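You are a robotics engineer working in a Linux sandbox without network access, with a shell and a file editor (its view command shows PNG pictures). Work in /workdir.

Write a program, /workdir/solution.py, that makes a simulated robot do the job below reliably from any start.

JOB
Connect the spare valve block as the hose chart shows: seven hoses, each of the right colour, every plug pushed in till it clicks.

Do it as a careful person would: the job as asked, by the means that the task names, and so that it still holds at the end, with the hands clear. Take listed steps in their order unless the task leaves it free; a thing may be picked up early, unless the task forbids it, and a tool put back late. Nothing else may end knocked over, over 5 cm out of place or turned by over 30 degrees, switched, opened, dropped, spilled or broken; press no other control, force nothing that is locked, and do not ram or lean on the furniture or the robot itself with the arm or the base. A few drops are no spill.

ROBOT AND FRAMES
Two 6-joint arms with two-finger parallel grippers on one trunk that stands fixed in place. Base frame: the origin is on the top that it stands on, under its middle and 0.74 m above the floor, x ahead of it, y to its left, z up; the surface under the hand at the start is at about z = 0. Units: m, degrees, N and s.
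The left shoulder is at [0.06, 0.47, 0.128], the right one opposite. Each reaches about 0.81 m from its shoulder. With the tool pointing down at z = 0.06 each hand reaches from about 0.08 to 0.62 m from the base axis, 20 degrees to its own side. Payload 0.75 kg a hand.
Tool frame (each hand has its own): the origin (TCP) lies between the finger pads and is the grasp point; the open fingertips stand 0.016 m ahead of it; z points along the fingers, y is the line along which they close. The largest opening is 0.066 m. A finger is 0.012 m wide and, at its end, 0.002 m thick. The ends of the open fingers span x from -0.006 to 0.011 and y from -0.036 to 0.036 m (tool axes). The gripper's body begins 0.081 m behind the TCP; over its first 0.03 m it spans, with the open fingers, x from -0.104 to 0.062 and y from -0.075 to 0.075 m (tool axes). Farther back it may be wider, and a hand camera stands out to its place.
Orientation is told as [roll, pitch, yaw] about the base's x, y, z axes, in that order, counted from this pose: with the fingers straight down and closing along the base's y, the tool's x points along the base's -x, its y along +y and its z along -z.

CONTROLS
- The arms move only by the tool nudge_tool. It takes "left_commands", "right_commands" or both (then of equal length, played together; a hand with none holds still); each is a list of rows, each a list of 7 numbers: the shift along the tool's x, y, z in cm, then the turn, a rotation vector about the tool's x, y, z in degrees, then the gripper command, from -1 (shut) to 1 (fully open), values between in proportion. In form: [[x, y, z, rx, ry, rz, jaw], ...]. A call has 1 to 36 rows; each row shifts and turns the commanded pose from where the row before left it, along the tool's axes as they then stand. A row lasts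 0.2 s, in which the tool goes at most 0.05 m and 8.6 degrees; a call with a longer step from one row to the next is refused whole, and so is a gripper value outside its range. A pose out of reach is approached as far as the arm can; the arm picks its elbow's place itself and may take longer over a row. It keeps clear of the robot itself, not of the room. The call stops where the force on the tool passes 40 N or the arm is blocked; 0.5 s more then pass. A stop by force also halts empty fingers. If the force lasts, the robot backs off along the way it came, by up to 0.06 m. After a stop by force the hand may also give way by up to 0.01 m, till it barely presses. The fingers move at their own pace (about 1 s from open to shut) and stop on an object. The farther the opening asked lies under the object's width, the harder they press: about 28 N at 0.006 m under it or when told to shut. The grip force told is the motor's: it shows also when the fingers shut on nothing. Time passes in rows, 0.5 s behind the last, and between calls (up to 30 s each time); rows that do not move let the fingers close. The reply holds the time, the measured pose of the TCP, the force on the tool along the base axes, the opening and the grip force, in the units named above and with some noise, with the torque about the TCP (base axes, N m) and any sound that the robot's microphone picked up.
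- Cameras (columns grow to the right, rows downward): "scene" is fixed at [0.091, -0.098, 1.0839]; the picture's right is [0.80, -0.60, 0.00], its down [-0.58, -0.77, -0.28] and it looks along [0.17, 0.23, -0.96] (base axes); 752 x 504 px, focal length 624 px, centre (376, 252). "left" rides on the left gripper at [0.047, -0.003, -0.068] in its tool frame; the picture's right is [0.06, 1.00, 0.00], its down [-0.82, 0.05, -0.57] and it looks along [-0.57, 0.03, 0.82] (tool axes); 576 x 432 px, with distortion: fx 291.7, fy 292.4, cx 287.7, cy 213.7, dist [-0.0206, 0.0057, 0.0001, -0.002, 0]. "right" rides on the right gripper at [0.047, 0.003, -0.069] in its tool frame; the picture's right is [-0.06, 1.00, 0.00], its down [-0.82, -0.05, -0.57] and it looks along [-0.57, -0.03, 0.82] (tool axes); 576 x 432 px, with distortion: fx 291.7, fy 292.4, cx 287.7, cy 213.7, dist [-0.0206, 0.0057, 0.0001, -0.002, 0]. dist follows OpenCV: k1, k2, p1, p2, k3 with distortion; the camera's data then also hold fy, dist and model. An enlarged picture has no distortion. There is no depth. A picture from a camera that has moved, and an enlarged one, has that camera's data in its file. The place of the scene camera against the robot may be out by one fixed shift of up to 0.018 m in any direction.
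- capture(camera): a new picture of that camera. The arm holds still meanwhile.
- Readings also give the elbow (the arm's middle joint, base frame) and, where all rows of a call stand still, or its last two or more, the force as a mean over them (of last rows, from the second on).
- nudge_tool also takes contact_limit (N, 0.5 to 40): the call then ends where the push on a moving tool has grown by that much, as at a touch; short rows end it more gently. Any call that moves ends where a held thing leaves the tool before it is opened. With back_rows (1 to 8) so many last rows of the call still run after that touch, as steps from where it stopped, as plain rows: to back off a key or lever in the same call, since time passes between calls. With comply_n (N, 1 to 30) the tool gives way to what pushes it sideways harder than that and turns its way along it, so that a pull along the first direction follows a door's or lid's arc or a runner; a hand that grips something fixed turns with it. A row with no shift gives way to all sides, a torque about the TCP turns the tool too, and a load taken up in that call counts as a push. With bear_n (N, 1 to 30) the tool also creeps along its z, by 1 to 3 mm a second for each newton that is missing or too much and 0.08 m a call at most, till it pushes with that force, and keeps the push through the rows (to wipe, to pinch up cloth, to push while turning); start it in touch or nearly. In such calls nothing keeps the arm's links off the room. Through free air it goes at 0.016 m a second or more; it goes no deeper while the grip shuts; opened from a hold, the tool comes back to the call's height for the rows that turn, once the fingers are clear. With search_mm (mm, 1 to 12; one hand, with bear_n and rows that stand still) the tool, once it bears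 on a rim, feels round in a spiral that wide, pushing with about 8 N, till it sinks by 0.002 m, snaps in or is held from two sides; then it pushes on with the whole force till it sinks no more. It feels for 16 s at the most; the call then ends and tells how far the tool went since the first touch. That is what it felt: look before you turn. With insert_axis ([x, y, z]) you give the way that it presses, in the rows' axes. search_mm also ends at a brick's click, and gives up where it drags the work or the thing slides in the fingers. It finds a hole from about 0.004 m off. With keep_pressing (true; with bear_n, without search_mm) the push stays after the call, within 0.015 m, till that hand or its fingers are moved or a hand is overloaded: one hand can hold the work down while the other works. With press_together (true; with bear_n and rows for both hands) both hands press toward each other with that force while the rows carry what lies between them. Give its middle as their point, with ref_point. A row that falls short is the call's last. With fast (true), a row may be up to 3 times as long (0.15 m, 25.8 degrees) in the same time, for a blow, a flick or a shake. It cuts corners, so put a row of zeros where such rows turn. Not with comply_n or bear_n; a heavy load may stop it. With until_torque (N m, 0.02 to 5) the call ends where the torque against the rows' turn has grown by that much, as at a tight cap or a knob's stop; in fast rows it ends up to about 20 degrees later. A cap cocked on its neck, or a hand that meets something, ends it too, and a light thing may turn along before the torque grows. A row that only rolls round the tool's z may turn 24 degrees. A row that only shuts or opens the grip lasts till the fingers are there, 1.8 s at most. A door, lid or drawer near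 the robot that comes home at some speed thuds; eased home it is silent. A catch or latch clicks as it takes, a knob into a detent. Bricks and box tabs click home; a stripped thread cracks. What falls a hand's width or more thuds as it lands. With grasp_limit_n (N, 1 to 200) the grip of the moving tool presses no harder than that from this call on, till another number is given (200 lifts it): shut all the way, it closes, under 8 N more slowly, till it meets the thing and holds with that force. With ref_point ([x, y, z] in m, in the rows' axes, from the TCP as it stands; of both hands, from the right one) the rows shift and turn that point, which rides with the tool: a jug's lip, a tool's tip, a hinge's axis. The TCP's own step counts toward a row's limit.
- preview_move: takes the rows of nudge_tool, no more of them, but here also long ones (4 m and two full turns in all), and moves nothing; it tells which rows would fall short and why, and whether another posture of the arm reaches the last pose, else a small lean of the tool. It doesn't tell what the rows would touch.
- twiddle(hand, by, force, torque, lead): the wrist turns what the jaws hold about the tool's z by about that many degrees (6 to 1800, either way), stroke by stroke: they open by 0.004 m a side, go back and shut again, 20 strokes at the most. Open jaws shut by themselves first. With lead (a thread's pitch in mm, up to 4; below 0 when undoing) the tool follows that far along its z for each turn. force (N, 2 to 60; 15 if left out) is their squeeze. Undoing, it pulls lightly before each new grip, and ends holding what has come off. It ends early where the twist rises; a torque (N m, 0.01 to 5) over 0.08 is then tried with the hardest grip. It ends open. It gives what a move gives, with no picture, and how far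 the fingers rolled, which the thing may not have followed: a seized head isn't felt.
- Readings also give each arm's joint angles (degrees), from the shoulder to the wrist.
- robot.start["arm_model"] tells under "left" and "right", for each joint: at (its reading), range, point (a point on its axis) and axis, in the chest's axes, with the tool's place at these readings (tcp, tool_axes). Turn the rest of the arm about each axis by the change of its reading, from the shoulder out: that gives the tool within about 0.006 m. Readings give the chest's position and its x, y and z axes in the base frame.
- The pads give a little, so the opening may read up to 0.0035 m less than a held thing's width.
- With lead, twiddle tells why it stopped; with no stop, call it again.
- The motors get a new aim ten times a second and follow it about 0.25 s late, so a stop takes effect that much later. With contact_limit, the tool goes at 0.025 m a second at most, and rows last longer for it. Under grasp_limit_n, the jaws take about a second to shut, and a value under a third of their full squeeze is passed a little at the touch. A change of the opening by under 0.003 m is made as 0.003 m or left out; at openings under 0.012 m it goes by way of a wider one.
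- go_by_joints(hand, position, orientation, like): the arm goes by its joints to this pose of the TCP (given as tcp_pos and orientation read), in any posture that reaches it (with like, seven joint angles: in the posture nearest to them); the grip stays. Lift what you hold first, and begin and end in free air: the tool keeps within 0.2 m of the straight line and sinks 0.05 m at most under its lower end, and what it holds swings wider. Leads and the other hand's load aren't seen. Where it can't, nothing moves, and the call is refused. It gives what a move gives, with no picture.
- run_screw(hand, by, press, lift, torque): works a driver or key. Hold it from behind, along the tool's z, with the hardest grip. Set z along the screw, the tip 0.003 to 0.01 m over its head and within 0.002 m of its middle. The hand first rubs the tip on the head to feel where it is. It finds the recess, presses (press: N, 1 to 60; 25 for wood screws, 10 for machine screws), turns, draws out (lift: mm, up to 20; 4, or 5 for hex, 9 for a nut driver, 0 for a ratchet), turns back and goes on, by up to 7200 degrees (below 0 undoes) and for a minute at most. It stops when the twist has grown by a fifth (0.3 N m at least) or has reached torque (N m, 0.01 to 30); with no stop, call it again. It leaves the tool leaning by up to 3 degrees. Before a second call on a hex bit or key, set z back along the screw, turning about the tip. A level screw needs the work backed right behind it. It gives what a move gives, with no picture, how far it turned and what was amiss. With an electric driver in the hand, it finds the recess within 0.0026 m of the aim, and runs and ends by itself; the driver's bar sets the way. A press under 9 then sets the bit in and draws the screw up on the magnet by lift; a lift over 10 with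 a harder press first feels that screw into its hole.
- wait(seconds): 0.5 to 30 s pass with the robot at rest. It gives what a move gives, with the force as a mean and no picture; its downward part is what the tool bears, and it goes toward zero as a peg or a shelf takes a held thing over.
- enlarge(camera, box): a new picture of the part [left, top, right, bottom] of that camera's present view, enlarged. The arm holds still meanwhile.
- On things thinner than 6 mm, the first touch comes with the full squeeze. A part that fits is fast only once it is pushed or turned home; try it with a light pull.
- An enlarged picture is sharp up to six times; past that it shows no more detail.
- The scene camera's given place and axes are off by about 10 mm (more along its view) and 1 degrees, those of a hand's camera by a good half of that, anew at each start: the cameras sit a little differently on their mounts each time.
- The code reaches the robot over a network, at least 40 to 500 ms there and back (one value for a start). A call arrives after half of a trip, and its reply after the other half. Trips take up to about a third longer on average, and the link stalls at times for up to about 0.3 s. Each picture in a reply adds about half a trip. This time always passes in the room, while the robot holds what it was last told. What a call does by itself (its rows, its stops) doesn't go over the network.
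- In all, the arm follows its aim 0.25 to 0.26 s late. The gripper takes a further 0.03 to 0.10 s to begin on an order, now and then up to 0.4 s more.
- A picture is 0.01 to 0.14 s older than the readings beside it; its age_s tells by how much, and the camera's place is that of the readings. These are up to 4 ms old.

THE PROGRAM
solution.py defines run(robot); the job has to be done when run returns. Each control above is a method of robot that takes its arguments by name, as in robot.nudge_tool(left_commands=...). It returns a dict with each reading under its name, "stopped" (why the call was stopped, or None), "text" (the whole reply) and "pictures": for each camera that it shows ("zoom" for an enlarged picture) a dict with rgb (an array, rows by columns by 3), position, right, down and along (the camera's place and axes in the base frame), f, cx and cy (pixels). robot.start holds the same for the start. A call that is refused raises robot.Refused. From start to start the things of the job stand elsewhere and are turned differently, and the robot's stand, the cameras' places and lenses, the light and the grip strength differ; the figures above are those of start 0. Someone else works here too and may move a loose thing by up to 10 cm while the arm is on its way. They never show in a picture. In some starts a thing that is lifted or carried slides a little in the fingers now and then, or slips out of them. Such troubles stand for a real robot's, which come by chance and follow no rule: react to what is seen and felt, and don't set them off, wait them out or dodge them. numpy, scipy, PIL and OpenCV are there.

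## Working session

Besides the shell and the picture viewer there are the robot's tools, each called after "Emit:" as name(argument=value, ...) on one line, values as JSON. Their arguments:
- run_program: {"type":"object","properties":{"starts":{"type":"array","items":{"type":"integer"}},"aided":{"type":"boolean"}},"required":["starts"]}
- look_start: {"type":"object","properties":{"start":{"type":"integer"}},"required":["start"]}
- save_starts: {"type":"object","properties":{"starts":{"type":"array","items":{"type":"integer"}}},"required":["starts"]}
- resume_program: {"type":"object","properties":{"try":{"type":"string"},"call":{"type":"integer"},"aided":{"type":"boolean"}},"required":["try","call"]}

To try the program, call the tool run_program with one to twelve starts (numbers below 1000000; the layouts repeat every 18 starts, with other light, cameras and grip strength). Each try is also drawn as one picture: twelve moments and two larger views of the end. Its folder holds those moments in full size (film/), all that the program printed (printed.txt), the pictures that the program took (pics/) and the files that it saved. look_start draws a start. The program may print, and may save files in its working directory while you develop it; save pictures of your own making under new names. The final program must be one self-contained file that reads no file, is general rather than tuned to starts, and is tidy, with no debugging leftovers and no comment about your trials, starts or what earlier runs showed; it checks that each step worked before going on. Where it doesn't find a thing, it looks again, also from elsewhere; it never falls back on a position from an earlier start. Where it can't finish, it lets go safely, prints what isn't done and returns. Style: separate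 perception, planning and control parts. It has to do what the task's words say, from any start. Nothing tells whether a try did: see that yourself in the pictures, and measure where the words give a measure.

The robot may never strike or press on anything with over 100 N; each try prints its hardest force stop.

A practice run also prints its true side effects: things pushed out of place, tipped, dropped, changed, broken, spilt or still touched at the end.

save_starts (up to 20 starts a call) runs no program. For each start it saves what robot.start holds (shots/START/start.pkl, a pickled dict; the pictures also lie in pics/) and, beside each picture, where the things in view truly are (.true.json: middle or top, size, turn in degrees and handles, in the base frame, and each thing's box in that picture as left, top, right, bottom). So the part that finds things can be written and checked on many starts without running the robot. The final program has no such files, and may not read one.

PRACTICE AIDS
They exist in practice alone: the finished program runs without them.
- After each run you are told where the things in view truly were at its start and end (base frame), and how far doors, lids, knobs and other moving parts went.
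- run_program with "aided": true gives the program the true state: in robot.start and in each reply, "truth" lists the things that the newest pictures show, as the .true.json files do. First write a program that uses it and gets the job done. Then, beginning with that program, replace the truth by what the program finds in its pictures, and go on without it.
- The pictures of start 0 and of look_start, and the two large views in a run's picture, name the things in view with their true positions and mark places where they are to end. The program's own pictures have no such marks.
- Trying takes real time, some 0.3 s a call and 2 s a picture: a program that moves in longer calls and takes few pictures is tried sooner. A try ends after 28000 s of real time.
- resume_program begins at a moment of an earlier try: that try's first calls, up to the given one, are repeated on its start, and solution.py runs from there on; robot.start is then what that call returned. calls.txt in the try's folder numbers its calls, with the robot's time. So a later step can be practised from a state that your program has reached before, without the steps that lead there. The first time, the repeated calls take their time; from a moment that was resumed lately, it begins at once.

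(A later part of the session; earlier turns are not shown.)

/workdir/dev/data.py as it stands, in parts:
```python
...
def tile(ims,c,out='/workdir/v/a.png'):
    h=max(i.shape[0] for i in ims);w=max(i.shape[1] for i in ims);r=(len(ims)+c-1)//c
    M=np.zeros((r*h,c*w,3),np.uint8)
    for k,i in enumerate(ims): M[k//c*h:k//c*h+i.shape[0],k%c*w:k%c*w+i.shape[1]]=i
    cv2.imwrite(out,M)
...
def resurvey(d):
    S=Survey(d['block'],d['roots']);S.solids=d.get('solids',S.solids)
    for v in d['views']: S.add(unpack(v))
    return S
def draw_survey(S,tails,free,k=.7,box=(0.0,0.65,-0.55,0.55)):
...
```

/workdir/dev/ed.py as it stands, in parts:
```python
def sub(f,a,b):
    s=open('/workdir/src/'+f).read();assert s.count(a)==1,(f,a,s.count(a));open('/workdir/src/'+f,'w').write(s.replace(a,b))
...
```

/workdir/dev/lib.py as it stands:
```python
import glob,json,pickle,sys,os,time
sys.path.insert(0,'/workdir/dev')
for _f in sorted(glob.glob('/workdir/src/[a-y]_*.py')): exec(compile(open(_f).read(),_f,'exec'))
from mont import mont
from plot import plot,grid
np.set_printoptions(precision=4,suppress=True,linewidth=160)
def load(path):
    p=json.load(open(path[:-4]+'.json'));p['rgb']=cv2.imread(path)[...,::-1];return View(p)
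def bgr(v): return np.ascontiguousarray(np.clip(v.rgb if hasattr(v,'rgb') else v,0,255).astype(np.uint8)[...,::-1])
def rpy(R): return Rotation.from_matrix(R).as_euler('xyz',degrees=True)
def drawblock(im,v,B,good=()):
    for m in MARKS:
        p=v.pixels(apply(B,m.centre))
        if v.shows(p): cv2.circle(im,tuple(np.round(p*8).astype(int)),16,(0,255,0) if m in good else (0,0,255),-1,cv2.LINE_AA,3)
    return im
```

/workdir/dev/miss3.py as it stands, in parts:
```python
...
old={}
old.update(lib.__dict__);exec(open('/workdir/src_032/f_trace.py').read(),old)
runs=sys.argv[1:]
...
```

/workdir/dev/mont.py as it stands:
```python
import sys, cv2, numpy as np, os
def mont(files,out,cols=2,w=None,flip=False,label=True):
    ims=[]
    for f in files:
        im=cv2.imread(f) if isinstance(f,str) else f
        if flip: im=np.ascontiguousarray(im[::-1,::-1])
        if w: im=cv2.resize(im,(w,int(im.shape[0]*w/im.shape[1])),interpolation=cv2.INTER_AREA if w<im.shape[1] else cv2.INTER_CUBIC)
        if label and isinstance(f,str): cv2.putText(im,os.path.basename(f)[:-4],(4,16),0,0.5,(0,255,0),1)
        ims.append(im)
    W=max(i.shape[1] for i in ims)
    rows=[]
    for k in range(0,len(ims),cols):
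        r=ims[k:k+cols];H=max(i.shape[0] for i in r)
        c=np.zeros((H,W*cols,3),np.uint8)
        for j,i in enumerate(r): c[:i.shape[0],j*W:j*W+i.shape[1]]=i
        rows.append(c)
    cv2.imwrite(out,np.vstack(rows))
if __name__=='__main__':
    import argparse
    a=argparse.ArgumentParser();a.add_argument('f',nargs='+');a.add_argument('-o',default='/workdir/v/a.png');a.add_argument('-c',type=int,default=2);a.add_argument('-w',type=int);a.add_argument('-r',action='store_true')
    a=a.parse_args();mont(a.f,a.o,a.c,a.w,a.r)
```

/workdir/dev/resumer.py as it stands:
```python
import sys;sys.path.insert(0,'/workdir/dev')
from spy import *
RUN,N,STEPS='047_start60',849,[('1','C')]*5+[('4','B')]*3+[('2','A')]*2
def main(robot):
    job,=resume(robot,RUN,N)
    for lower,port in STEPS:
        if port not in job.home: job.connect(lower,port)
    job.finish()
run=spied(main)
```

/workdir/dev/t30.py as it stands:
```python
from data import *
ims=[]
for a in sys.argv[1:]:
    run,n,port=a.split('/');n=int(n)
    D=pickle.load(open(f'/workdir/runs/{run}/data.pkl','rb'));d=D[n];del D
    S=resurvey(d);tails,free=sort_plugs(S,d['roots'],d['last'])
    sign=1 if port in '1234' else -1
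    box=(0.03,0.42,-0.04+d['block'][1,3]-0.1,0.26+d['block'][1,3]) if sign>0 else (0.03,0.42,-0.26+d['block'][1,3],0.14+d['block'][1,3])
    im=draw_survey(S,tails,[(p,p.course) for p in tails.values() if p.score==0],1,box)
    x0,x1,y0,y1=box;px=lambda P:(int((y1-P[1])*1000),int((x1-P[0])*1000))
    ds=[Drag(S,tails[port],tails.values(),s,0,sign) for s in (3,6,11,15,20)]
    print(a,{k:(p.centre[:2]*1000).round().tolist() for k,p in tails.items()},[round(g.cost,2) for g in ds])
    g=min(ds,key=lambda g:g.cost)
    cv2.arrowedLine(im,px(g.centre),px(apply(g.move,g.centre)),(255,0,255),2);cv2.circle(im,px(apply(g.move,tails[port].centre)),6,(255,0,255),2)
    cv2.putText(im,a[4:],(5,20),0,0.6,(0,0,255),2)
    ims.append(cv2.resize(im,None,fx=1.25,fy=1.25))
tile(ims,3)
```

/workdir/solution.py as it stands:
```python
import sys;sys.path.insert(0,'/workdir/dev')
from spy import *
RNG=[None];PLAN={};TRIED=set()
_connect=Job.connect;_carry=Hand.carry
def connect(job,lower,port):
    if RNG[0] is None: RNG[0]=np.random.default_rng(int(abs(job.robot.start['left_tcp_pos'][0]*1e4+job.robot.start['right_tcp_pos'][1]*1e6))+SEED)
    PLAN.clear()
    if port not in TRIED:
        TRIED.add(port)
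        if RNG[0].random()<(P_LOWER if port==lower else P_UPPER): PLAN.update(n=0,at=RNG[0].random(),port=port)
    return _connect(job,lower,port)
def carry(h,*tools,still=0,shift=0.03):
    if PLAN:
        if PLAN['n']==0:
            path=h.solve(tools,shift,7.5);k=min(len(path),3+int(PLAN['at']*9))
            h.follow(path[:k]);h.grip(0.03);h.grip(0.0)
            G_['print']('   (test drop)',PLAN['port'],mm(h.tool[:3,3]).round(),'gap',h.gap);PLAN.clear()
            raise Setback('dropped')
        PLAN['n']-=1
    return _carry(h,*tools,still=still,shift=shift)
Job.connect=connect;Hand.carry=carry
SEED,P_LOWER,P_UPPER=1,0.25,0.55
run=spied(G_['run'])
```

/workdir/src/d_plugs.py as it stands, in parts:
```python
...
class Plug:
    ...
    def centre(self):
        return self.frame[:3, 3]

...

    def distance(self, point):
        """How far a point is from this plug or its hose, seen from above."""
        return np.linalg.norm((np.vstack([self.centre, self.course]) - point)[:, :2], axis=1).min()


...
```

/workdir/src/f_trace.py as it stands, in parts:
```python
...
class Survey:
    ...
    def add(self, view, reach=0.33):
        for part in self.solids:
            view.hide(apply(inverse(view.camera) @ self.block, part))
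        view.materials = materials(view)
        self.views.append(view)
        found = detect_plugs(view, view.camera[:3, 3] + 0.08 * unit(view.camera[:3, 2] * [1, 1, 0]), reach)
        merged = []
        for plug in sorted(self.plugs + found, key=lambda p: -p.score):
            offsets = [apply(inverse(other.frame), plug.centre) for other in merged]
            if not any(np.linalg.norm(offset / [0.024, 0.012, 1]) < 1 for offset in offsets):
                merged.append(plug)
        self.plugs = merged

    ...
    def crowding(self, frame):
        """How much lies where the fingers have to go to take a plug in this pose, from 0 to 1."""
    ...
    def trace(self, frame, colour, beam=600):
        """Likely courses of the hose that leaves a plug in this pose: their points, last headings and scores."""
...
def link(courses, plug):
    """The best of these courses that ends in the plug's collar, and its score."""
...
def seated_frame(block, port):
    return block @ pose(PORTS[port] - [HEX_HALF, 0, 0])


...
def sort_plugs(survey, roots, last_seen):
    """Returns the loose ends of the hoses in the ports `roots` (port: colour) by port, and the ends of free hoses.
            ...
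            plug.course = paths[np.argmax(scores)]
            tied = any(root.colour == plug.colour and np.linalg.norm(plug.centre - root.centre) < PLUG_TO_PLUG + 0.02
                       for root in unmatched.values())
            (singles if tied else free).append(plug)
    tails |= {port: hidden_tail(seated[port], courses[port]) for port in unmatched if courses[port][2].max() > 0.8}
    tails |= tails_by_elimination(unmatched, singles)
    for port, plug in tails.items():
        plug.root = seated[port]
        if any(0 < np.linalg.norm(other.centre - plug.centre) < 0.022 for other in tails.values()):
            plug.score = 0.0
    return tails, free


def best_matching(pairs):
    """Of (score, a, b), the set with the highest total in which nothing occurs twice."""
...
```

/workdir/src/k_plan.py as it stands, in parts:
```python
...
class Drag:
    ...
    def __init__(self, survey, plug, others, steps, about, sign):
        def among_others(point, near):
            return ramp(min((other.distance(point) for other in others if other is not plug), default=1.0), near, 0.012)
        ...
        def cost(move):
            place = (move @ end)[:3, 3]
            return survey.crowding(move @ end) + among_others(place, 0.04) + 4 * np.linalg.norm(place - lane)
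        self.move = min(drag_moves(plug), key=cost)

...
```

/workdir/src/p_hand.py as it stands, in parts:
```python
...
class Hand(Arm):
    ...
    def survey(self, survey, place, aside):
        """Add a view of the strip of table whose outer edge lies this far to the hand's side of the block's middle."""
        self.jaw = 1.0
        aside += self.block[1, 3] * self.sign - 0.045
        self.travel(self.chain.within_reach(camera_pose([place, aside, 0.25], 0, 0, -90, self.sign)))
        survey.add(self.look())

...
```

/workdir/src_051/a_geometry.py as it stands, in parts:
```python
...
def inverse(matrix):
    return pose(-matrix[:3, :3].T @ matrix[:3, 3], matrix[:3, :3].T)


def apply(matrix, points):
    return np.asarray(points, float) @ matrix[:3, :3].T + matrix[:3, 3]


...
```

View /workdir/v/a.png

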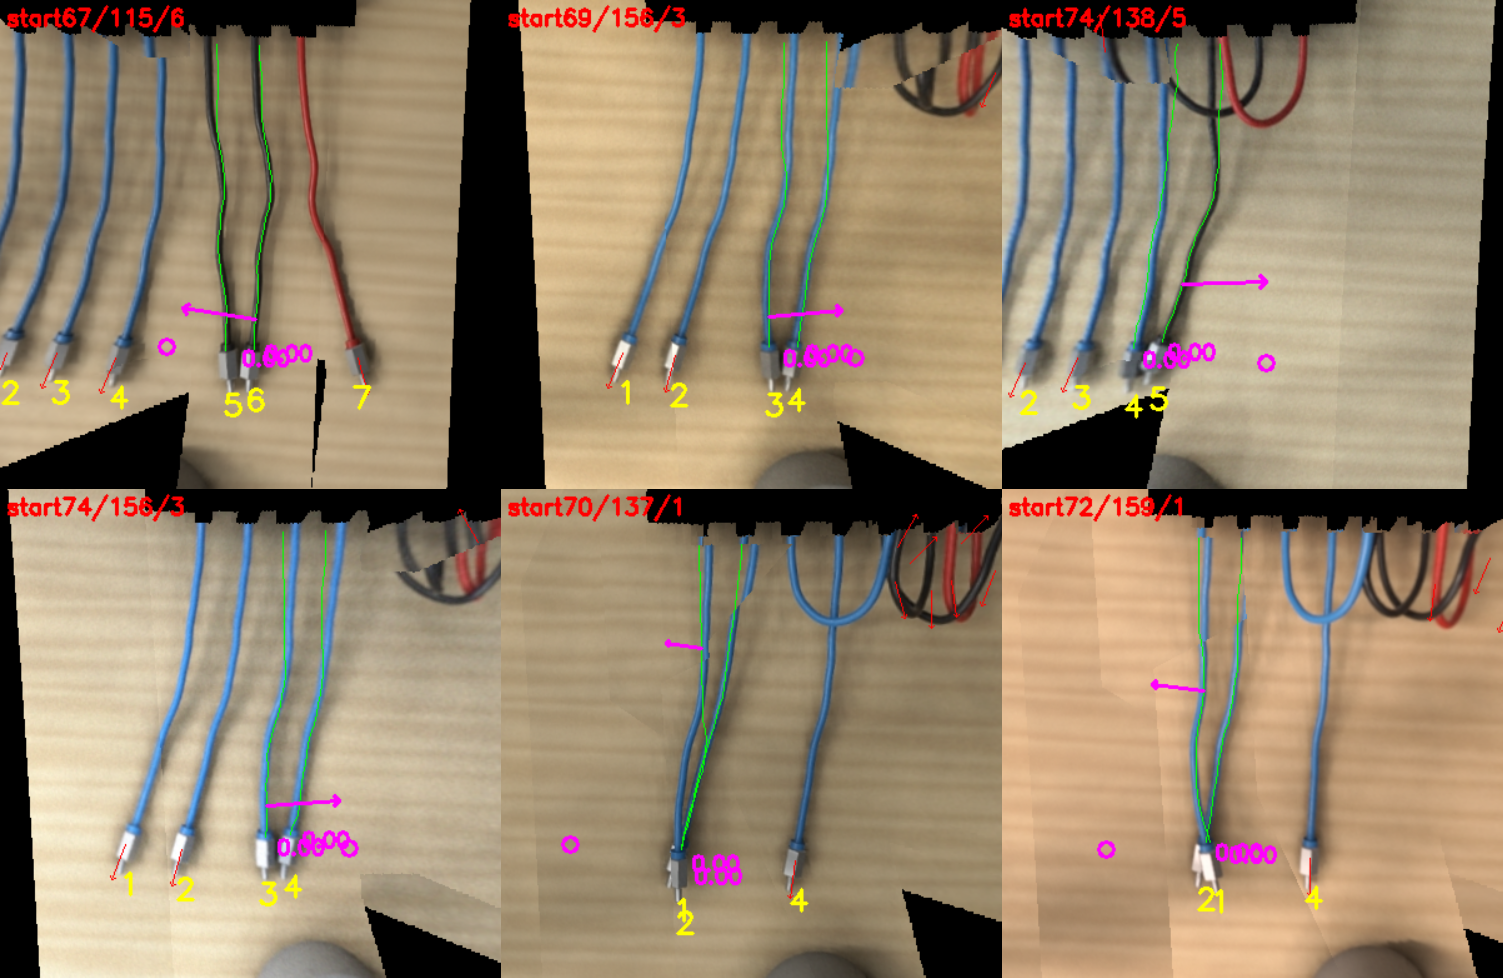

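```bash
cd /workdir; python - <<'E'
import sys;sys.path.insert(0,'dev')
from ed import *
sub('f_trace.py','''        if any(0 < np.linalg.norm(other.centre - plug.centre) < 0.022 for other in tails.values()):
''','''        if any(other is not plug and plug.covers(other.centre, 0.03, 0.0155) for other in tails.values()):
''')
sub('f_trace.py','''            offsets = [apply(inverse(other.frame), plug.centre) for other in merged]
            if not any(np.linalg.norm(offset / [0.024, 0.012, 1]) < 1 for offset in offsets):
''','''            if not any(other.covers(plug.centre, 0.024, 0.012) for other in merged):
''')
sub('d_plugs.py','''    def distance(self, point):''','''    def covers(self, point, along, across):
        """Whether a point lies in the ellipse with these half axes round the plug's middle."""
        return np.linalg.norm(apply(inverse(self.frame), point) / [along, across, 1]) < 1

    def distance(self, point):''')
sub('k_plan.py','''            place = (move @ end)[:3, 3]
            return survey.crowding(move @ end) + among_others(place, 0.04) + 4 * np.linalg.norm(place - lane)
''','''            way = np.linspace(end[:3, 3], (move @ end)[:3, 3], 4)[1:]
            hindrance = survey.crowding(move @ end) + sum(among_others(place, 0.04) for place in way)
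            return hindrance + 4 * np.linalg.norm(way[-1] - lane)
''')
E
cd dev; python t30.py 051_start67/115/6 051_start69/156/3 051_start74/138/5 051_start71/178/1 051_start70/137/1 051_start72/159/1; grep -n "==\|!!" ../runs/051_start70/detail.txt | tail -22;  grep -n "==\|!!" ../runs/051_start72/detail.txt | tail -18; grep -n "==\|!!" ../runs/051_start71/detail.txt | tail -48
```

```text
051_start67/115/6 {'2': [138.0, 111.0], '3': [138.0, 71.0], '7': [133.0, -170.0], '1': [142.0, 155.0], '4': [133.0, 24.0], '5': [128.0, -67.0], '6': [132.0, -85.0]} [np.float64(3.81), np.float64(3.84), np.float64(4.04), np.float64(4.2), np.float64(4.41)]
051_start69/156/3 {'2': [135.0, 110.0], '1': [137.0, 152.0], '4': [132.0, 16.0], '3': [127.0, 34.0]} [np.float64(3.73), np.float64(3.84), np.float64(4.04), np.float64(4.2), np.float64(4.4)]
051_start74/138/5 {'2': [130.0, 110.0], '1': [132.0, 152.0], '3': [134.0, 68.0], '5': [132.0, 5.0], '4': [126.0, 25.0]} [np.float64(4.18), np.float64(3.86), np.float64(4.04), np.float64(4.2), np.float64(4.4)]
051_start71/178/1 {'2': [108.0, 102.0], '4': [115.0, 10.0], '1': [114.0, 103.0]} [np.float64(6.72), np.float64(6.85), np.float64(7.97), np.float64(4.2), np.float64(4.4)]
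051_start70/137/1 {'4': [123.0, 20.0], '2': [105.0, 111.0], '1': [115.0, 113.0]} [np.float64(6.72), np.float64(6.84), np.float64(7.24), np.float64(7.12), np.float64(4.4)]
051_start72/159/1 {'2': [124.0, 133.0], '4': [124.0, 48.0], '1': [121.0, 122.0]} [np.float64(7.43), np.float64(6.67), np.float64(4.62), np.float64(4.2), np.float64(4.4)]
276:== 5 home call 355 t 503.2
321:== 6 home call 412 t 585.2
365:== 7 home call 470 t 669.0
410:== E home call 526 t 746.3
452:== F home call 579 t 820.7
523:== G home call 665 t 932.1
570:== D home call 724 t 1014.2
582:!!    (test drop) C [201. 138.  99.] gap 0.0
583:!! port C: dropped
584:== C FAILED call 747 t 1051.0
587:!! port C: no plug was found that the hand can take
588:== C FAILED call 760 t 1072.1
591:!! port C: no plug was found that the hand can take
592:== C FAILED call 773 t 1091.9
595:!! port C: no plug was found that the hand can take
596:== C FAILED call 786 t 1111.5
599:!! port C: no plug was found that the hand can take
600:== C FAILED call 799 t 1130.9
646:== B home call 856 t 1207.0
689:== A home call 911 t 1282.3
734:== C home call 967 t 1359.4
735:!! Done: 1-C blue, 2-A blue, 3-D blue, 4-B blue, 5-G black, 6-E black, 7-F red.
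655:!!    (test drop) C [235. 167. 123.] gap 0.0
656:!! port C: dropped
657:== C FAILED call 849 t 1254.2
660:!! port C: no plug was found that the hand can take
661:== C FAILED call 862 t 1275.0
664:!! port C: no plug was found that the hand can take
665:== C FAILED call 875 t 1295.4
668:!! port C: no plug was found that the hand can take
669:== C FAILED call 888 t 1315.9
672:!! port C: no plug was found that the hand can take
673:== C FAILED call 901 t 1336.5
721:== B home call 960 t 1419.7
733:!!    (test drop) A [223. 125. 123.] gap 0.0
734:!! port A: dropped
735:== A FAILED call 983 t 1457.4
781:== A home call 1040 t 1539.0
838:== C home call 1109 t 1635.3
839:!! Done: 1-C blue, 2-A blue, 3-D blue, 4-B blue, 5-G black, 6-E black, 7-F red.
725:== C home call 963 t 1190.5
737:!! port B: the fingers closed to an unexpected 12.5 mm
738:== B FAILED call 983 t 1218.1
751:!! port B: the fingers closed to an unexpected 12.5 mm
752:== B FAILED call 1009 t 1255.1
765:!! port B: the fingers closed to an unexpected 12.5 mm
766:== B FAILED call 1035 t 1291.6
782:!! port B: the fingers closed to an unexpected 12.5 mm
783:== B FAILED call 1077 t 1354.4
796:!! port B: the fingers closed to an unexpected 12.5 mm
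797:== B FAILED call 1103 t 1392.3
809:!!    (test drop) A [219.  98. 122.] gap 0.0
810:!! port A: dropped
811:== A FAILED call 1126 t 1426.0
824:!! port A: stopped in row 4 (left hand): the held thing left the tool; the commanded pose is now the measured one
825:== A FAILED call 1147 t 1454.0
873:== A home call 1205 t 1521.7
886:!! port B: the fingers closed to an unexpected 12.5 mm
887:== B FAILED call 1231 t 1557.3
900:!! port B: the fingers closed to an unexpected 12.5 mm
901:== B FAILED call 1257 t 1594.4
917:!! port B: the fingers closed to an unexpected 12.5 mm
918:== B FAILED call 1299 t 1659.3
931:!! port B: the fingers closed to an unexpected 12.5 mm
932:== B FAILED call 1325 t 1697.3
945:!! port B: the fingers closed to an unexpected 12.5 mm
946:== B FAILED call 1351 t 1735.8
959:!! port B: the fingers closed to an unexpected 12.5 mm
960:== B FAILED call 1377 t 1774.8
976:!! port B: the fingers closed to an unexpected 12.5 mm
977:== B FAILED call 1419 t 1842.6
990:!! port B: the fingers closed to an unexpected 12.5 mm
991:== B FAILED call 1445 t 1881.2
1008:!! port B: the fingers closed to an unexpected 12.5 mm
1009:== B FAILED call 1493 t 1956.1
1025:!! port B: the fingers closed to an unexpected 12.5 mm
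1026:== B FAILED call 1535 t 2025.3
1039:!! port B: the fingers closed to an unexpected 12.5 mm
1040:== B FAILED call 1561 t 2067.3
1053:!! port B: the fingers closed to an unexpected 12.5 mm
1054:== B FAILED call 1587 t 2109.0
1067:!! port B: the fingers closed to an unexpected 12.5 mm
1068:== B FAILED call 1613 t 2150.4
1085:!! port B: the fingers closed to an unexpected 12.5 mm
1086:== B FAILED call 1661 t 2229.9
1103:!! port B: the fingers closed to an unexpected 12.5 mm
1104:== B FAILED call 1709 t 2303.7
1105:!! Not done: no plug is home in port B.
```

View /workdir/v/a.png

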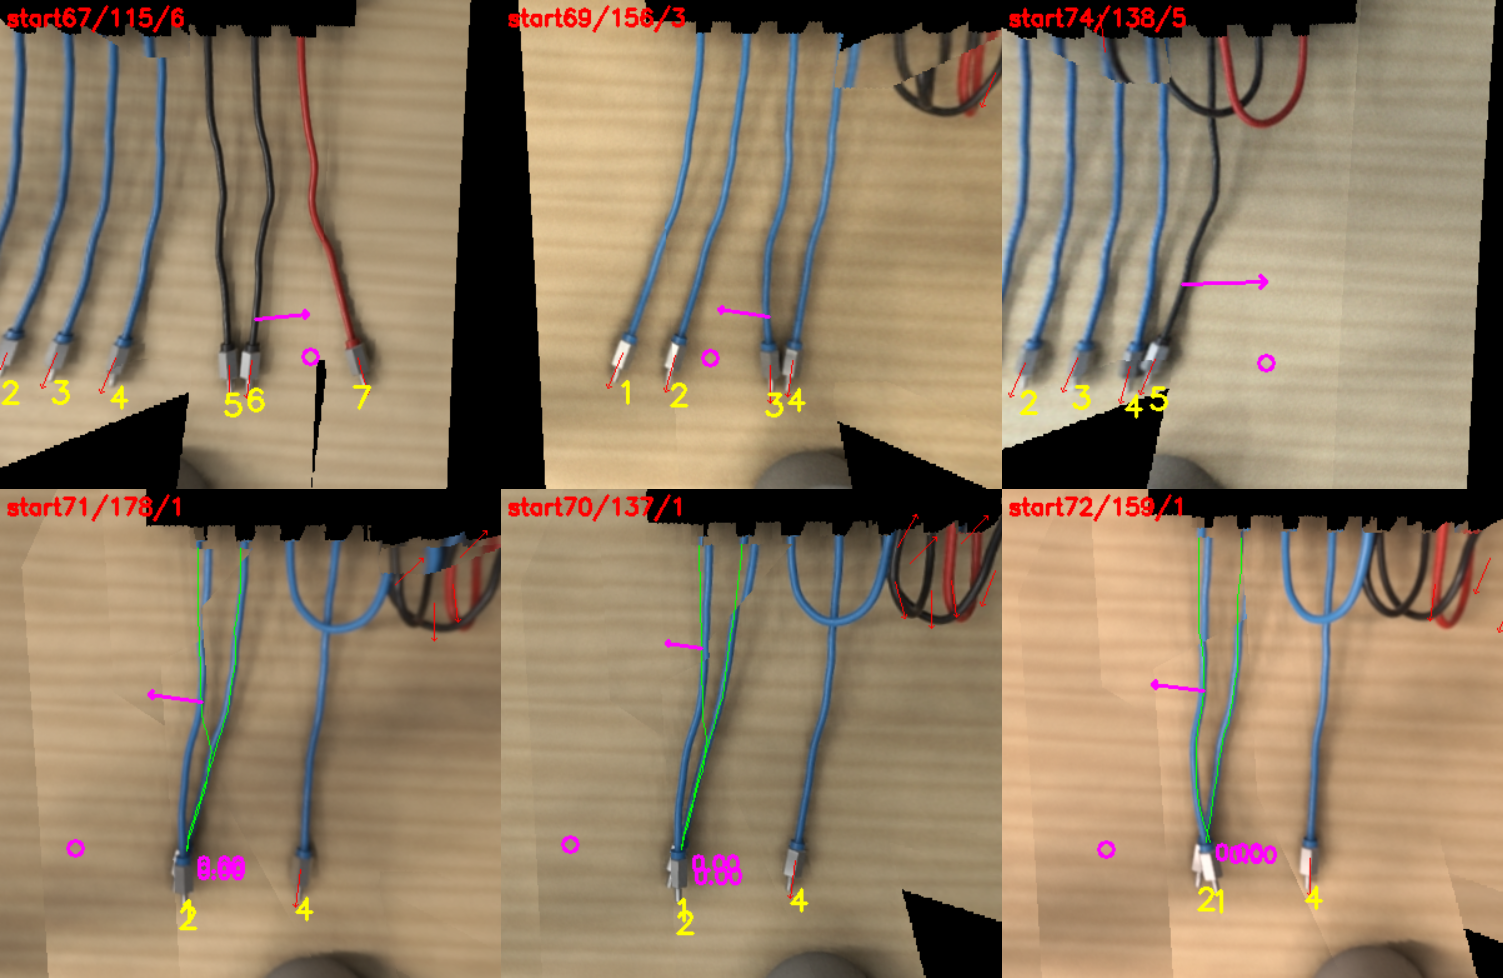

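```bash
cd /workdir; sed -i "s/^RUN,N,STEPS=.*/RUN,N,STEPS='051_start70',747,[('1','C')]*5+[('4','B')]*3+[('2','A')]*3/" dev/resumer.py; cp dev/resumer.py solution.py
```

```text
(no output)
```

Emit:
resume_program(try="051_start70", call=747)

```text
start 70: the program ran to its end; ended at 1320 s after 185 calls; force stops 14, the hardest at 40 N; side effects: none; picture: runs/052_start70/film.png
truly, at the start (base frame, m): blue air hose middle [0.288, 0.302, 0.004]; hose plug middle [0.148, 0.318, 0.007], turned -96.0 degrees; hose plug middle [0.428, 0.286, 0.007], turned -97.0 degrees; blue air hose middle [0.335, 0.182, 0.008]; hose plug middle [0.195, 0.196, 0.007], turned -97.0 degrees; hose plug middle [0.476, 0.174, 0.008], turned -91.0 degrees; blue air hose middle [0.416, 0.182, 0.006]; hose plug middle [0.291, 0.118, 0.008], turned -63.0 degrees; hose plug middle [0.542, 0.246, 0.007], turned -63.0 degrees; blue air hose middle [0.39, 0.151, 0.004]; hose plug middle [0.25, 0.133, 0.007], turned -83.0 degrees; hose plug middle [0.529, 0.171, 0.007], turned -82.0 degrees; black air hose middle [0.376, -0.182, 0.004]; hose plug middle [0.236, -0.172, 0.007], turned -95.0 degrees; hose plug middle [0.517, -0.194, 0.007], turned -95.0 degrees; black air hose middle [0.407, -0.234, 0.004]
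truly, at the end (base frame, m): blue air hose middle [0.356, 0.042, 0.067]; hose plug middle [0.399, 0.087, 0.034], turned 90.0 degrees; hose plug middle [0.454, 0.019, 0.1], turned -90.0 degrees; blue air hose middle [0.354, 0.067, 0.071]; hose plug middle [0.399, 0.053, 0.034], turned 90.0 degrees; hose plug middle [0.454, 0.087, 0.1], turned 94.0 degrees; blue air hose middle [0.355, -0.008, 0.072]; hose plug middle [0.399, 0.019, 0.034], turned 89.0 degrees; hose plug middle [0.454, -0.015, 0.1], turned -90.0 degrees; blue air hose middle [0.355, 0.016, 0.069]; hose plug middle [0.399, -0.014, 0.034], turned 89.0 degrees; hose plug middle [0.454, 0.053, 0.1], turned -89.0 degrees; black air hose middle [0.355, -0.083, 0.071]; hose plug middle [0.399, -0.049, 0.034], turned 91.0 degrees; hose plug middle [0.454, -0.116, 0.1], turned -92.0 degrees; black air hose middle [0.355, -0.055, 0.073]
Done: 1-C blue, 2-A blue, 3-D blue, 4-B blue, 5-G black, 6-E black, 7-F red.
```

```bash
cd /workdir; head -40 runs/052_start70/detail.txt | cut -c1-170; sed -i "s/^RUN,N,STEPS=.*/RUN,N,STEPS='051_start72',849,[('1','C')]*5+[('4','B')]*3+[('2','A')]*3/" dev/resumer.py; cp dev/resumer.py solution.py
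```

```text
  tails {'4': (123, 20, 172), '2': (110, 109, 180), '1': (116, 110, 178)} missing [] free 0
  tails {'2': (105, 112, 180), '4': (123, 20, 172), '1': (116, 113, 172)} missing [] free 0
  chose DRAG [292.5  95.2   6. ] [ 4.3 27.9  0. ]
   creep err [ 1.4 -0.1  0.2] [-0.2 -0.4  0.1] F [-2.3  7.7  3.7]
  tails {'4': (122, 21, 172), '2': (126, 113, 165), '1': (138, 181, 158)} missing [] free 1
  chose blue [137.8 180.7   7. ] 158 score 0.90
   #3 call 776 fit q 0.40 [-2.9 -0.7  0.3] [-0.4  8.6 -2.3]
   #4 call 776 fit q 0.38 [-1.  -0.4 -6.4] [-0.1  9.3 -2.3]
   #5 call 776 fit q 0.29 [  1.1  -0.1 -11.7] [ 0.7  6.3 -2.2]
   #6 call 776 fit q 0.19 [ 0.7  0.7 -3.4] [ 7.7  0.8 -0.6]
   #7 call 776 fit q 0.17 [ 1.3  1.2 -0.1] [12.   5.3  0.7]
  loose [136.5 183.8   7. ] [  0.   0. 158.] flat
  crowding 0.03
   #8 call 778 fit q 0.41 [-3.  -0.7  1.9] [ 0.3  8.6 -2.1]
   creep err [ 0.6 -0.6 -0.6] [-0.1 -0.3  0.2] F [-0.4  4.   2.7]
   #9 call 790 fit q 0.32 [ 0.3 -1.   0.3] [ 0.6  7.7 -0.6]
   ring [ 0.1 -0.7  0.4]
   tip [-18.8   1.5  -2.3] collar [-59.7   1.6   3.5] clicked False
   creep err [ 0.3 -0.2  0.4] [-0.3  0.1  0.4] F [-12.   18.5  -2.9]
   press 1.2 [-12.    0.8  -0.1] [-11.  17.  -1.] 14.6  
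   press 1.2 [-10.9   0.1   0.3] [-11.  17.  -1.] 14.6  
   press 1.2 [-9.8 -0.1  0.4] [-11.  16.  -1.] 14.6  
   press 1.2 [-9.4  0.   0.3] [-15.  18.  -1.] 14.6  
   press 1.2 [-9.   0.2  0.3] [-11.  10.   3.] 14.6  
   press 1.2 [-8.7  0.2  0.2] [-16.  19.   0.] 14.6  
   press 1.2 [-6.7  0.1  0.4] [-16.  18.  -0.] 14.6  
   press 1.2 [-5.7  0.1  0.1] [-20.  21.  -1.] 14.6  
   #10 call 805 fit q 0.36 [-0.3  0.   0. ] [0.  0.  0.6]
   ring [-0.8 -0.1  0.6]
   tip [ 7.6  0.1 -0.3] collar [-33.8  -0.5  -0.2] clicked False
   ring [ 0.3 -0.2 -0.2]
   #11 call 808 fit q 0.44 [-0.1 -1.  -0.2] [-0.5  0.4  2.3]
   ring [ 0.3 -0.2 -0.2]
   tip [ 7.2  0.2 -0.2] collar [-34.1  -1.5   0.1] clicked False
   creep err [-1.3  1.8 -1.7] [-0.1  0.2  0.4] F [-15.4  21.3  -4.8]
   creep err [-1.5  0.5 -1.5] [-0.1 -0.1  0. ] F [-12.8  18.8  -3. ]
   press 3.5 [-32.7  -0.2   0.2] [-18.  21.  -5.] 7.3  
   press 3.5 [-32.6  -0.2   0.2] [-22.  23.  -3.] 7.3  
   press 3.5 [-32.6  -0.4   0. ] [-12.   2.   4.] 7.3  
   press 3.5 [-32.2  -0.4   0.3] [-27.  22.  -4.] 7.3  
```

Emit:
resume_program(try="051_start72", call=849)

```text
start 72: the program ran to its end; ended at 1546 s after 197 calls; force stops 11, the hardest at 40 N; side effects: none; picture: runs/053_start72/film.png
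truly, at the start (base frame, m): blue air hose middle [0.329, 0.375, 0.004]; hose plug middle [0.192, 0.409, 0.007], turned -104.0 degrees; hose plug middle [0.466, 0.341, 0.007], turned -104.0 degrees; blue air hose middle [0.306, 0.305, 0.004]; hose plug middle [0.167, 0.329, 0.007], turned -100.0 degrees; hose plug middle [0.445, 0.282, 0.007], turned -100.0 degrees; blue air hose middle [0.351, 0.256, 0.004]; hose plug middle [0.21, 0.269, 0.007], turned -95.0 degrees; hose plug middle [0.491, 0.244, 0.007], turned -95.0 degrees; blue air hose middle [0.341, 0.187, 0.004]; hose plug middle [0.201, 0.173, 0.007], turned -84.0 degrees; hose plug middle [0.482, 0.201, 0.007], turned -84.0 degrees; black air hose middle [0.479, -0.163, 0.004]; hose plug middle [0.341, -0.134, 0.007], turned -103.0 degrees; hose plug middle [0.618, -0.182, 0.007], turned -95.0 degrees; black air hose middle [0.431, -0.104, 0.004]
truly, at the end (base frame, m): blue air hose middle [0.356, 0.092, 0.067]; hose plug middle [0.399, 0.137, 0.034], turned 90.0 degrees; hose plug middle [0.454, 0.069, 0.1], turned -89.0 degrees; blue air hose middle [0.354, 0.116, 0.073]; hose plug middle [0.398, 0.104, 0.034], turned 89.0 degrees; hose plug middle [0.454, 0.137, 0.101], turned -87.0 degrees; blue air hose middle [0.355, 0.042, 0.073]; hose plug middle [0.399, 0.069, 0.034], turned 89.0 degrees; hose plug middle [0.454, 0.035, 0.1], turned -90.0 degrees; blue air hose middle [0.355, 0.07, 0.072]; hose plug middle [0.399, 0.035, 0.034], turned 89.0 degrees; hose plug middle [0.453, 0.103, 0.1], turned -83.0 degrees; black air hose middle [0.356, -0.002, 0.069]; hose plug middle [0.399, -0.033, 0.034], turned 90.0 degrees; hose plug middle [0.453, 0.002, 0.1], turned -92.0 degrees; black air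 hose middle [0.356, -0.031, 0.071]
Done: 1-C blue, 2-A blue, 3-D blue, 4-B blue, 5-G black, 6-E black, 7-F red.
```

```bash
cd /workdir; ls runs | tail -4; grep -n "==\|!!\|DRAG\|tails" runs/053_start72/detail.txt | cut -c1-160; sed -i "s/^RUN,N,STEPS=.*/RUN,N,STEPS='051_start71',963,[('4','B')]*3+[('2','A')]*3/" dev/resumer.py; cp dev/resumer.py solution.py; ls runs/051_start71/ck_963.pkl
```

```text
051_start77
051_start78
052_start70
053_start72
1:  tails {'4': (124, 48, 180), '2': (124, 133, 172), '1': (122, 122, -162)} missing [] free 0
2:  tails {'4': (124, 48, 180), '2': (113, 124, -165), '1': (122, 133, 171)} missing [] free 0
3:  chose DRAG [258.  132.2   6. ] [ 6.  41.9  0. ]
5:  tails {'1': (122, 138, -173), '4': (124, 48, 180), '2': (131, 166, 158)} missing [] free 0
51:== C home call 929 t 1375.2
52:  tails {'2': (133, 168, 158), '4': (125, 47, 180)} missing [] free 0
96:== B home call 986 t 1457.1
97:  tails {'2': (135, 166, 158)} missing [] free 0
145:== A home call 1045 t 1542.2
146:!! Done: 1-C blue, 2-A blue, 3-D blue, 4-B blue, 5-G black, 6-E black, 7-F red.
runs/051_start71/ck_963.pkl
```

Emit:
resume_program(try="051_start71", call=963)

```text
start 71: the program ran to its end; ended at 1327 s after 115 calls; force stops 10, the hardest at 40 N; side effects: none; picture: runs/054_start71/film.png
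truly, at the start (base frame, m): blue air hose middle [0.499, 0.307, 0.004]; hose plug middle [0.358, 0.299, 0.007], turned -86.0 degrees; hose plug middle [0.64, 0.316, 0.007], turned -87.0 degrees; blue air hose middle [0.408, 0.267, 0.004]; hose plug middle [0.267, 0.264, 0.007], turned -89.0 degrees; hose plug middle [0.549, 0.271, 0.007], turned -89.0 degrees; blue air hose middle [0.478, 0.216, 0.004]; hose plug middle [0.34, 0.187, 0.007], turned -78.0 degrees; hose plug middle [0.616, 0.244, 0.007], turned -78.0 degrees; blue air hose middle [0.396, 0.132, 0.004]; hose plug middle [0.256, 0.115, 0.007], turned -83.0 degrees; hose plug middle [0.536, 0.149, 0.007], turned -83.0 degrees; black air hose middle [0.349, -0.197, 0.004]; hose plug middle [0.209, -0.209, 0.007], turned -85.0 degrees; hose plug middle [0.49, -0.185, 0.007], turned -85.0 degrees; black air hose middle [0.488, -0.241, 0.004]
truly, at the end (base frame, m): blue air hose middle [0.356, 0.043, 0.066]; hose plug middle [0.399, 0.087, 0.034], turned 90.0 degrees; hose plug middle [0.454, 0.019, 0.1], turned -90.0 degrees; blue air hose middle [0.355, 0.064, 0.071]; hose plug middle [0.399, 0.053, 0.034], turned 89.0 degrees; hose plug middle [0.454, 0.087, 0.1], turned -89.0 degrees; blue air hose middle [0.355, -0.01, 0.07]; hose plug middle [0.399, 0.019, 0.034], turned 89.0 degrees; hose plug middle [0.453, -0.015, 0.1], turned -88.0 degrees; blue air hose middle [0.355, 0.017, 0.07]; hose plug middle [0.398, -0.015, 0.034], turned 89.0 degrees; hose plug middle [0.454, 0.053, 0.1], turned -87.0 degrees; black air hose middle [0.355, -0.084, 0.071]; hose plug middle [0.399, -0.049, 0.034], turned 91.0 degrees; hose plug middle [0.454, -0.117, 0.1], turned 85.0 degrees; black air hose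 middle [0.354, -0.055, 0.074]
Done: 1-C blue, 2-A blue, 3-D blue, 4-B blue, 5-G black, 6-E black, 7-F red.
```

```bash
cd /workdir/dev; cat > t31.py <<'E'
from data import *
ims=[]
for a in sys.argv[1:]:
    run,n=a.split('/');n=int(n)
    D=[d for d in pickle.load(open(f'/workdir/runs/{run}/data.pkl','rb')) if d['tag']=='survey'];d=D[n];del D
    S=resurvey(d);tails,free=sort_plugs(S,d['roots'],d['last'])
    box=(0.03,0.42,-0.14+d['block'][1,3],0.26+d['block'][1,3])
    im=draw_survey(S,tails,[(p,p.course) for p in list(tails.values())+free],1,box)
    for port,c in d['roots'].items():
        tr=S.trace(seated_frame(S.block,port),c)
        print(a,port,[((p.centre[:2]*1000).round().tolist(),round(link(tr,p)[1],2)) for p in S.plugs if p.colour==c and p.score>0.6])
    ims.append(cv2.resize(im,None,fx=1.25,fy=1.25))
    ims.append(cv2.resize(bgr(S.views[0].rgb),None,fx=.85,fy=.85))
tile(ims,2)
E
python t31.py 053_start72/2 052_start70/2
```

```text
053_start72/2 1 [([122.0, 138.0], 0.92), ([124.0, 48.0], -4.86), ([131.0, 166.0], 0.88), ([343.0, -54.0], -48.24)]
053_start72/2 2 [([122.0, 138.0], 0.94), ([124.0, 48.0], -5.21), ([131.0, 166.0], 0.94), ([343.0, -54.0], -47.07)]
053_start72/2 4 [([122.0, 138.0], -4.55), ([124.0, 48.0], 0.94), ([131.0, 166.0], -5.4), ([343.0, -54.0], -16.04)]
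052_start70/2 1 [([122.0, 21.0], -9.07), ([126.0, 113.0], 0.81), ([138.0, 181.0], 0.97), ([374.0, -111.0], -34.83), ([348.0, -69.0], -83.2), ([348.0, -105.0], -96.16), ([372.0, -73.0], -28.87)]
052_start70/2 2 [([122.0, 21.0], -2.37), ([126.0, 113.0], 0.96), ([138.0, 181.0], 0.76), ([374.0, -111.0], -26.84), ([348.0, -69.0], -59.35), ([348.0, -105.0], -69.92), ([372.0, -73.0], -21.69)]
052_start70/2 4 [([122.0, 21.0], 0.96), ([126.0, 113.0], -2.94), ([138.0, 181.0], -16.75), ([374.0, -111.0], -22.12), ([348.0, -69.0], -23.55), ([348.0, -105.0], -27.97), ([372.0, -73.0], -17.64)]
```

View /workdir/v/a.png

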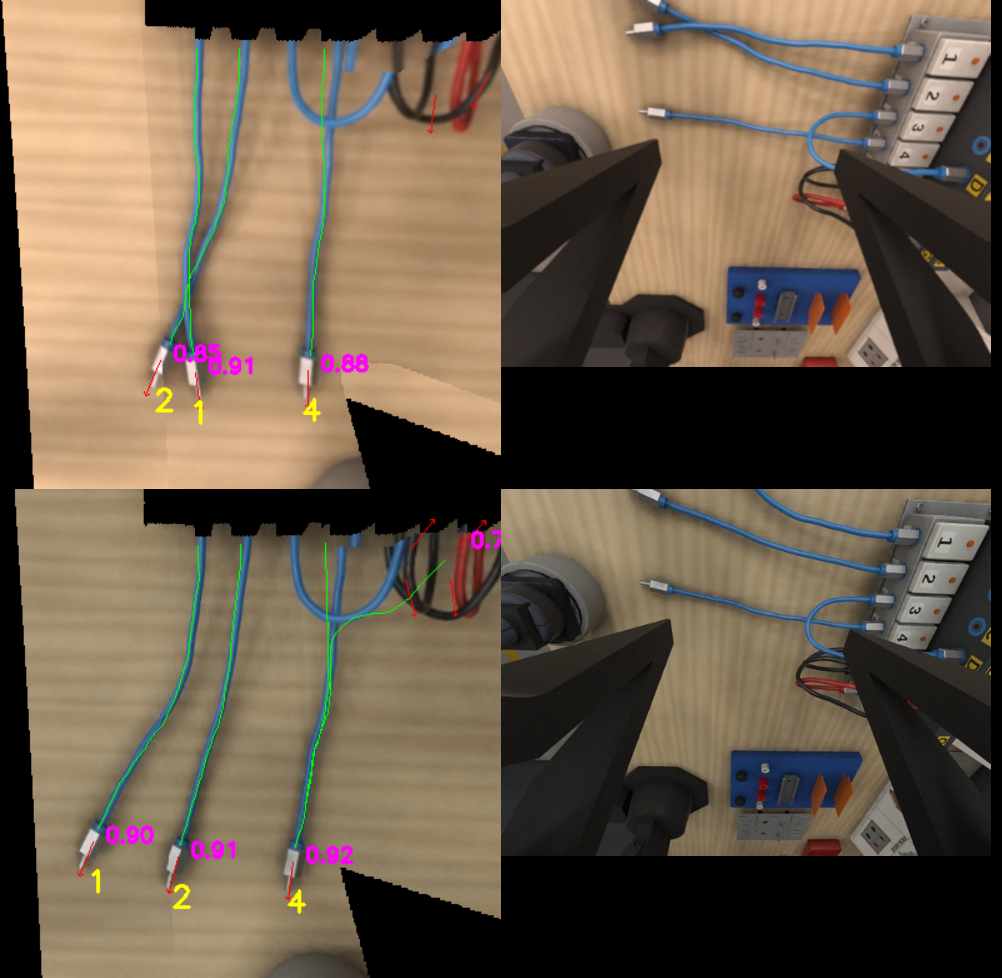

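```bash
cd /workdir/dev; ls -la /tmp/p?.pkl; cat > pairs5.py <<'E'
from lib import *
R=sum((pickle.load(open(f,'rb')) for f in sys.argv[1:]),[])
M=[];seen=set()
for r in R:
    W={}
    for (port,i),l in r['L'].items():
        F,c,s=r['plugs'][i];mv=np.linalg.norm(apply(inverse(r['block']),F[:3,3])-r['last'].get(port,np.inf))
        W[port,i]=(l,0.3*np.exp(-(mv/0.01)**2),s)
    P=[(s-0.3,a,c) for s,a,c in r['pairs'] if a not in r['roots']]+[(sum(w)-1.1,p,i) for (p,i),w in W.items() if sum(w)>1.2]
    T={a:c for s,a,c in best_matching(P) if a in r['roots']}
    for a,b in itertools.combinations(T,2):
        if (a,T[b]) in W:
            g=W[a,T[a]][0]+W[b,T[b]][0]-W[a,T[b]][0]-W[b,T[a]][0];k=W[a,T[a]][1]+W[b,T[b]][1]-W[a,T[b]][1]-W[b,T[a]][1]
            d=np.linalg.norm(r['plugs'][T[a]][0][:3,3]-r['plugs'][T[b]][0][:3,3])
            M.append((g,k,d,r['run'],r['n'],a,b))
print(len(R),len(M),np.histogram([m[0] for m in M],[-9,0,.05,.1,.15,.2,.25,.3,.4,.6,1,999])[0])
for m in sorted(M)[:60]: print('%.2f +%.2f d=%.0f'%(m[0],m[1],m[2]*1000),*m[3:])
E
python pairs5.py /tmp/p?.pkl
```

```text
-rw-r--r-- 1 agent agent 258522 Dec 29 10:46 /tmp/pa.pkl
-rw-r--r-- 1 agent agent 214385 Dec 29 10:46 /tmp/pb.pkl
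-rw-r--r-- 1 agent agent 707443 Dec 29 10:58 /tmp/pc.pkl
-rw-r--r-- 1 agent agent 236365 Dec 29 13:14 /tmp/pd.pkl
-rw-r--r-- 1 agent agent 310615 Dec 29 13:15 /tmp/pe.pkl
932 3125 [  16   13    7    1    0   14   76  561  840   89 1508]
-0.27 +0.59 d=87 051_start78 103 2 3
-0.27 +0.57 d=86 051_start78 92 2 3
-0.26 +0.59 d=89 051_start78 80 2 3
-0.24 +0.60 d=89 051_start78 67 2 3
-0.24 +0.56 d=87 051_start78 121 2 3
-0.23 +0.60 d=89 051_start78 68 2 3
-0.22 +0.58 d=89 051_start78 56 2 3
-0.22 +0.60 d=89 051_start78 69 2 3
-0.19 +0.54 d=86 051_start78 114 2 3
-0.18 +0.55 d=88 051_start78 132 2 3
-0.14 +0.60 d=89 051_start78 45 2 3
-0.05 +0.30 d=322 047_start61 165 1 2
-0.04 +0.20 d=17 051_start71 179 1 2
-0.03 +0.30 d=319 047_start61 172 1 2
-0.02 +0.30 d=279 047_start63 110 5 6
-0.00 +0.60 d=321 047_start61 166 1 2
0.00 +0.27 d=64 047_start54 176 1 2
0.01 +0.59 d=38 051_start77 155 3 4
0.01 +0.27 d=39 051_start77 147 3 4
0.01 +0.60 d=40 051_start77 148 3 4
0.02 +0.22 d=35 047_start58 164 1 2
0.02 +0.20 d=34 051_start71 110 5 6
0.02 +0.17 d=40 051_start72 184 1 2
0.02 +0.30 d=35 051_start74 102 5 6
0.03 +0.27 d=46 047_start54 111 5 6
0.04 +0.55 d=38 051_start77 154 3 4
0.04 +0.26 d=49 051_start68 147 1 2
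0.05 +0.40 d=274 047_start63 111 5 6
0.05 +0.30 d=323 047_start61 214 1 2
0.05 +0.30 d=27 051_start74 175 1 2
0.06 +0.60 d=37 051_start77 192 1 2
0.08 +0.60 d=38 051_start77 200 1 2
0.08 +0.23 d=37 051_start77 191 1 2
0.09 +0.60 d=319 047_start61 173 1 2
0.09 +0.59 d=38 051_start77 199 1 2
0.09 +-0.03 d=96 051_start78 139 2 3
0.13 +-0.02 d=89 051_start78 44 2 3
0.21 +0.58 d=18 046_start57 43 3 4
0.23 +0.59 d=38 047_start53 118 2 3
0.24 +0.59 d=20 046_start56 66 1 2
0.24 +0.29 d=42 047_start64 82 5 6
0.24 +0.57 d=17 046_start57 30 3 4
0.24 +0.59 d=38 047_start53 89 2 3
0.24 +0.58 d=21 046_start55 131 3 4
0.24 +0.28 d=18 051_start67 115 5 6
0.24 +0.58 d=20 046_start57 114 3 4
0.24 +0.58 d=40 047_start57 101 2 3
0.24 +0.52 d=14 046_start62 68 2 3
0.24 +0.58 d=42 047_start64 93 5 6
0.25 +0.60 d=38 047_start53 129 2 3
0.25 +0.60 d=34 051_start73 37 2 3
0.25 +0.60 d=44 038_start36 26 3 4
0.25 +0.60 d=38 047_start53 147 2 3
0.25 +0.54 d=16 046_start57 125 3 4
0.25 +0.59 d=20 046_start57 80 3 4
0.26 +0.55 d=20 046_start56 65 1 2
0.26 +0.59 d=38 047_start53 111 2 3
0.26 +0.58 d=19 046_start62 119 2 3
0.26 +0.54 d=41 047_start57 132 2 3
0.26 +0.59 d=43 046_start58 66 1 2
```

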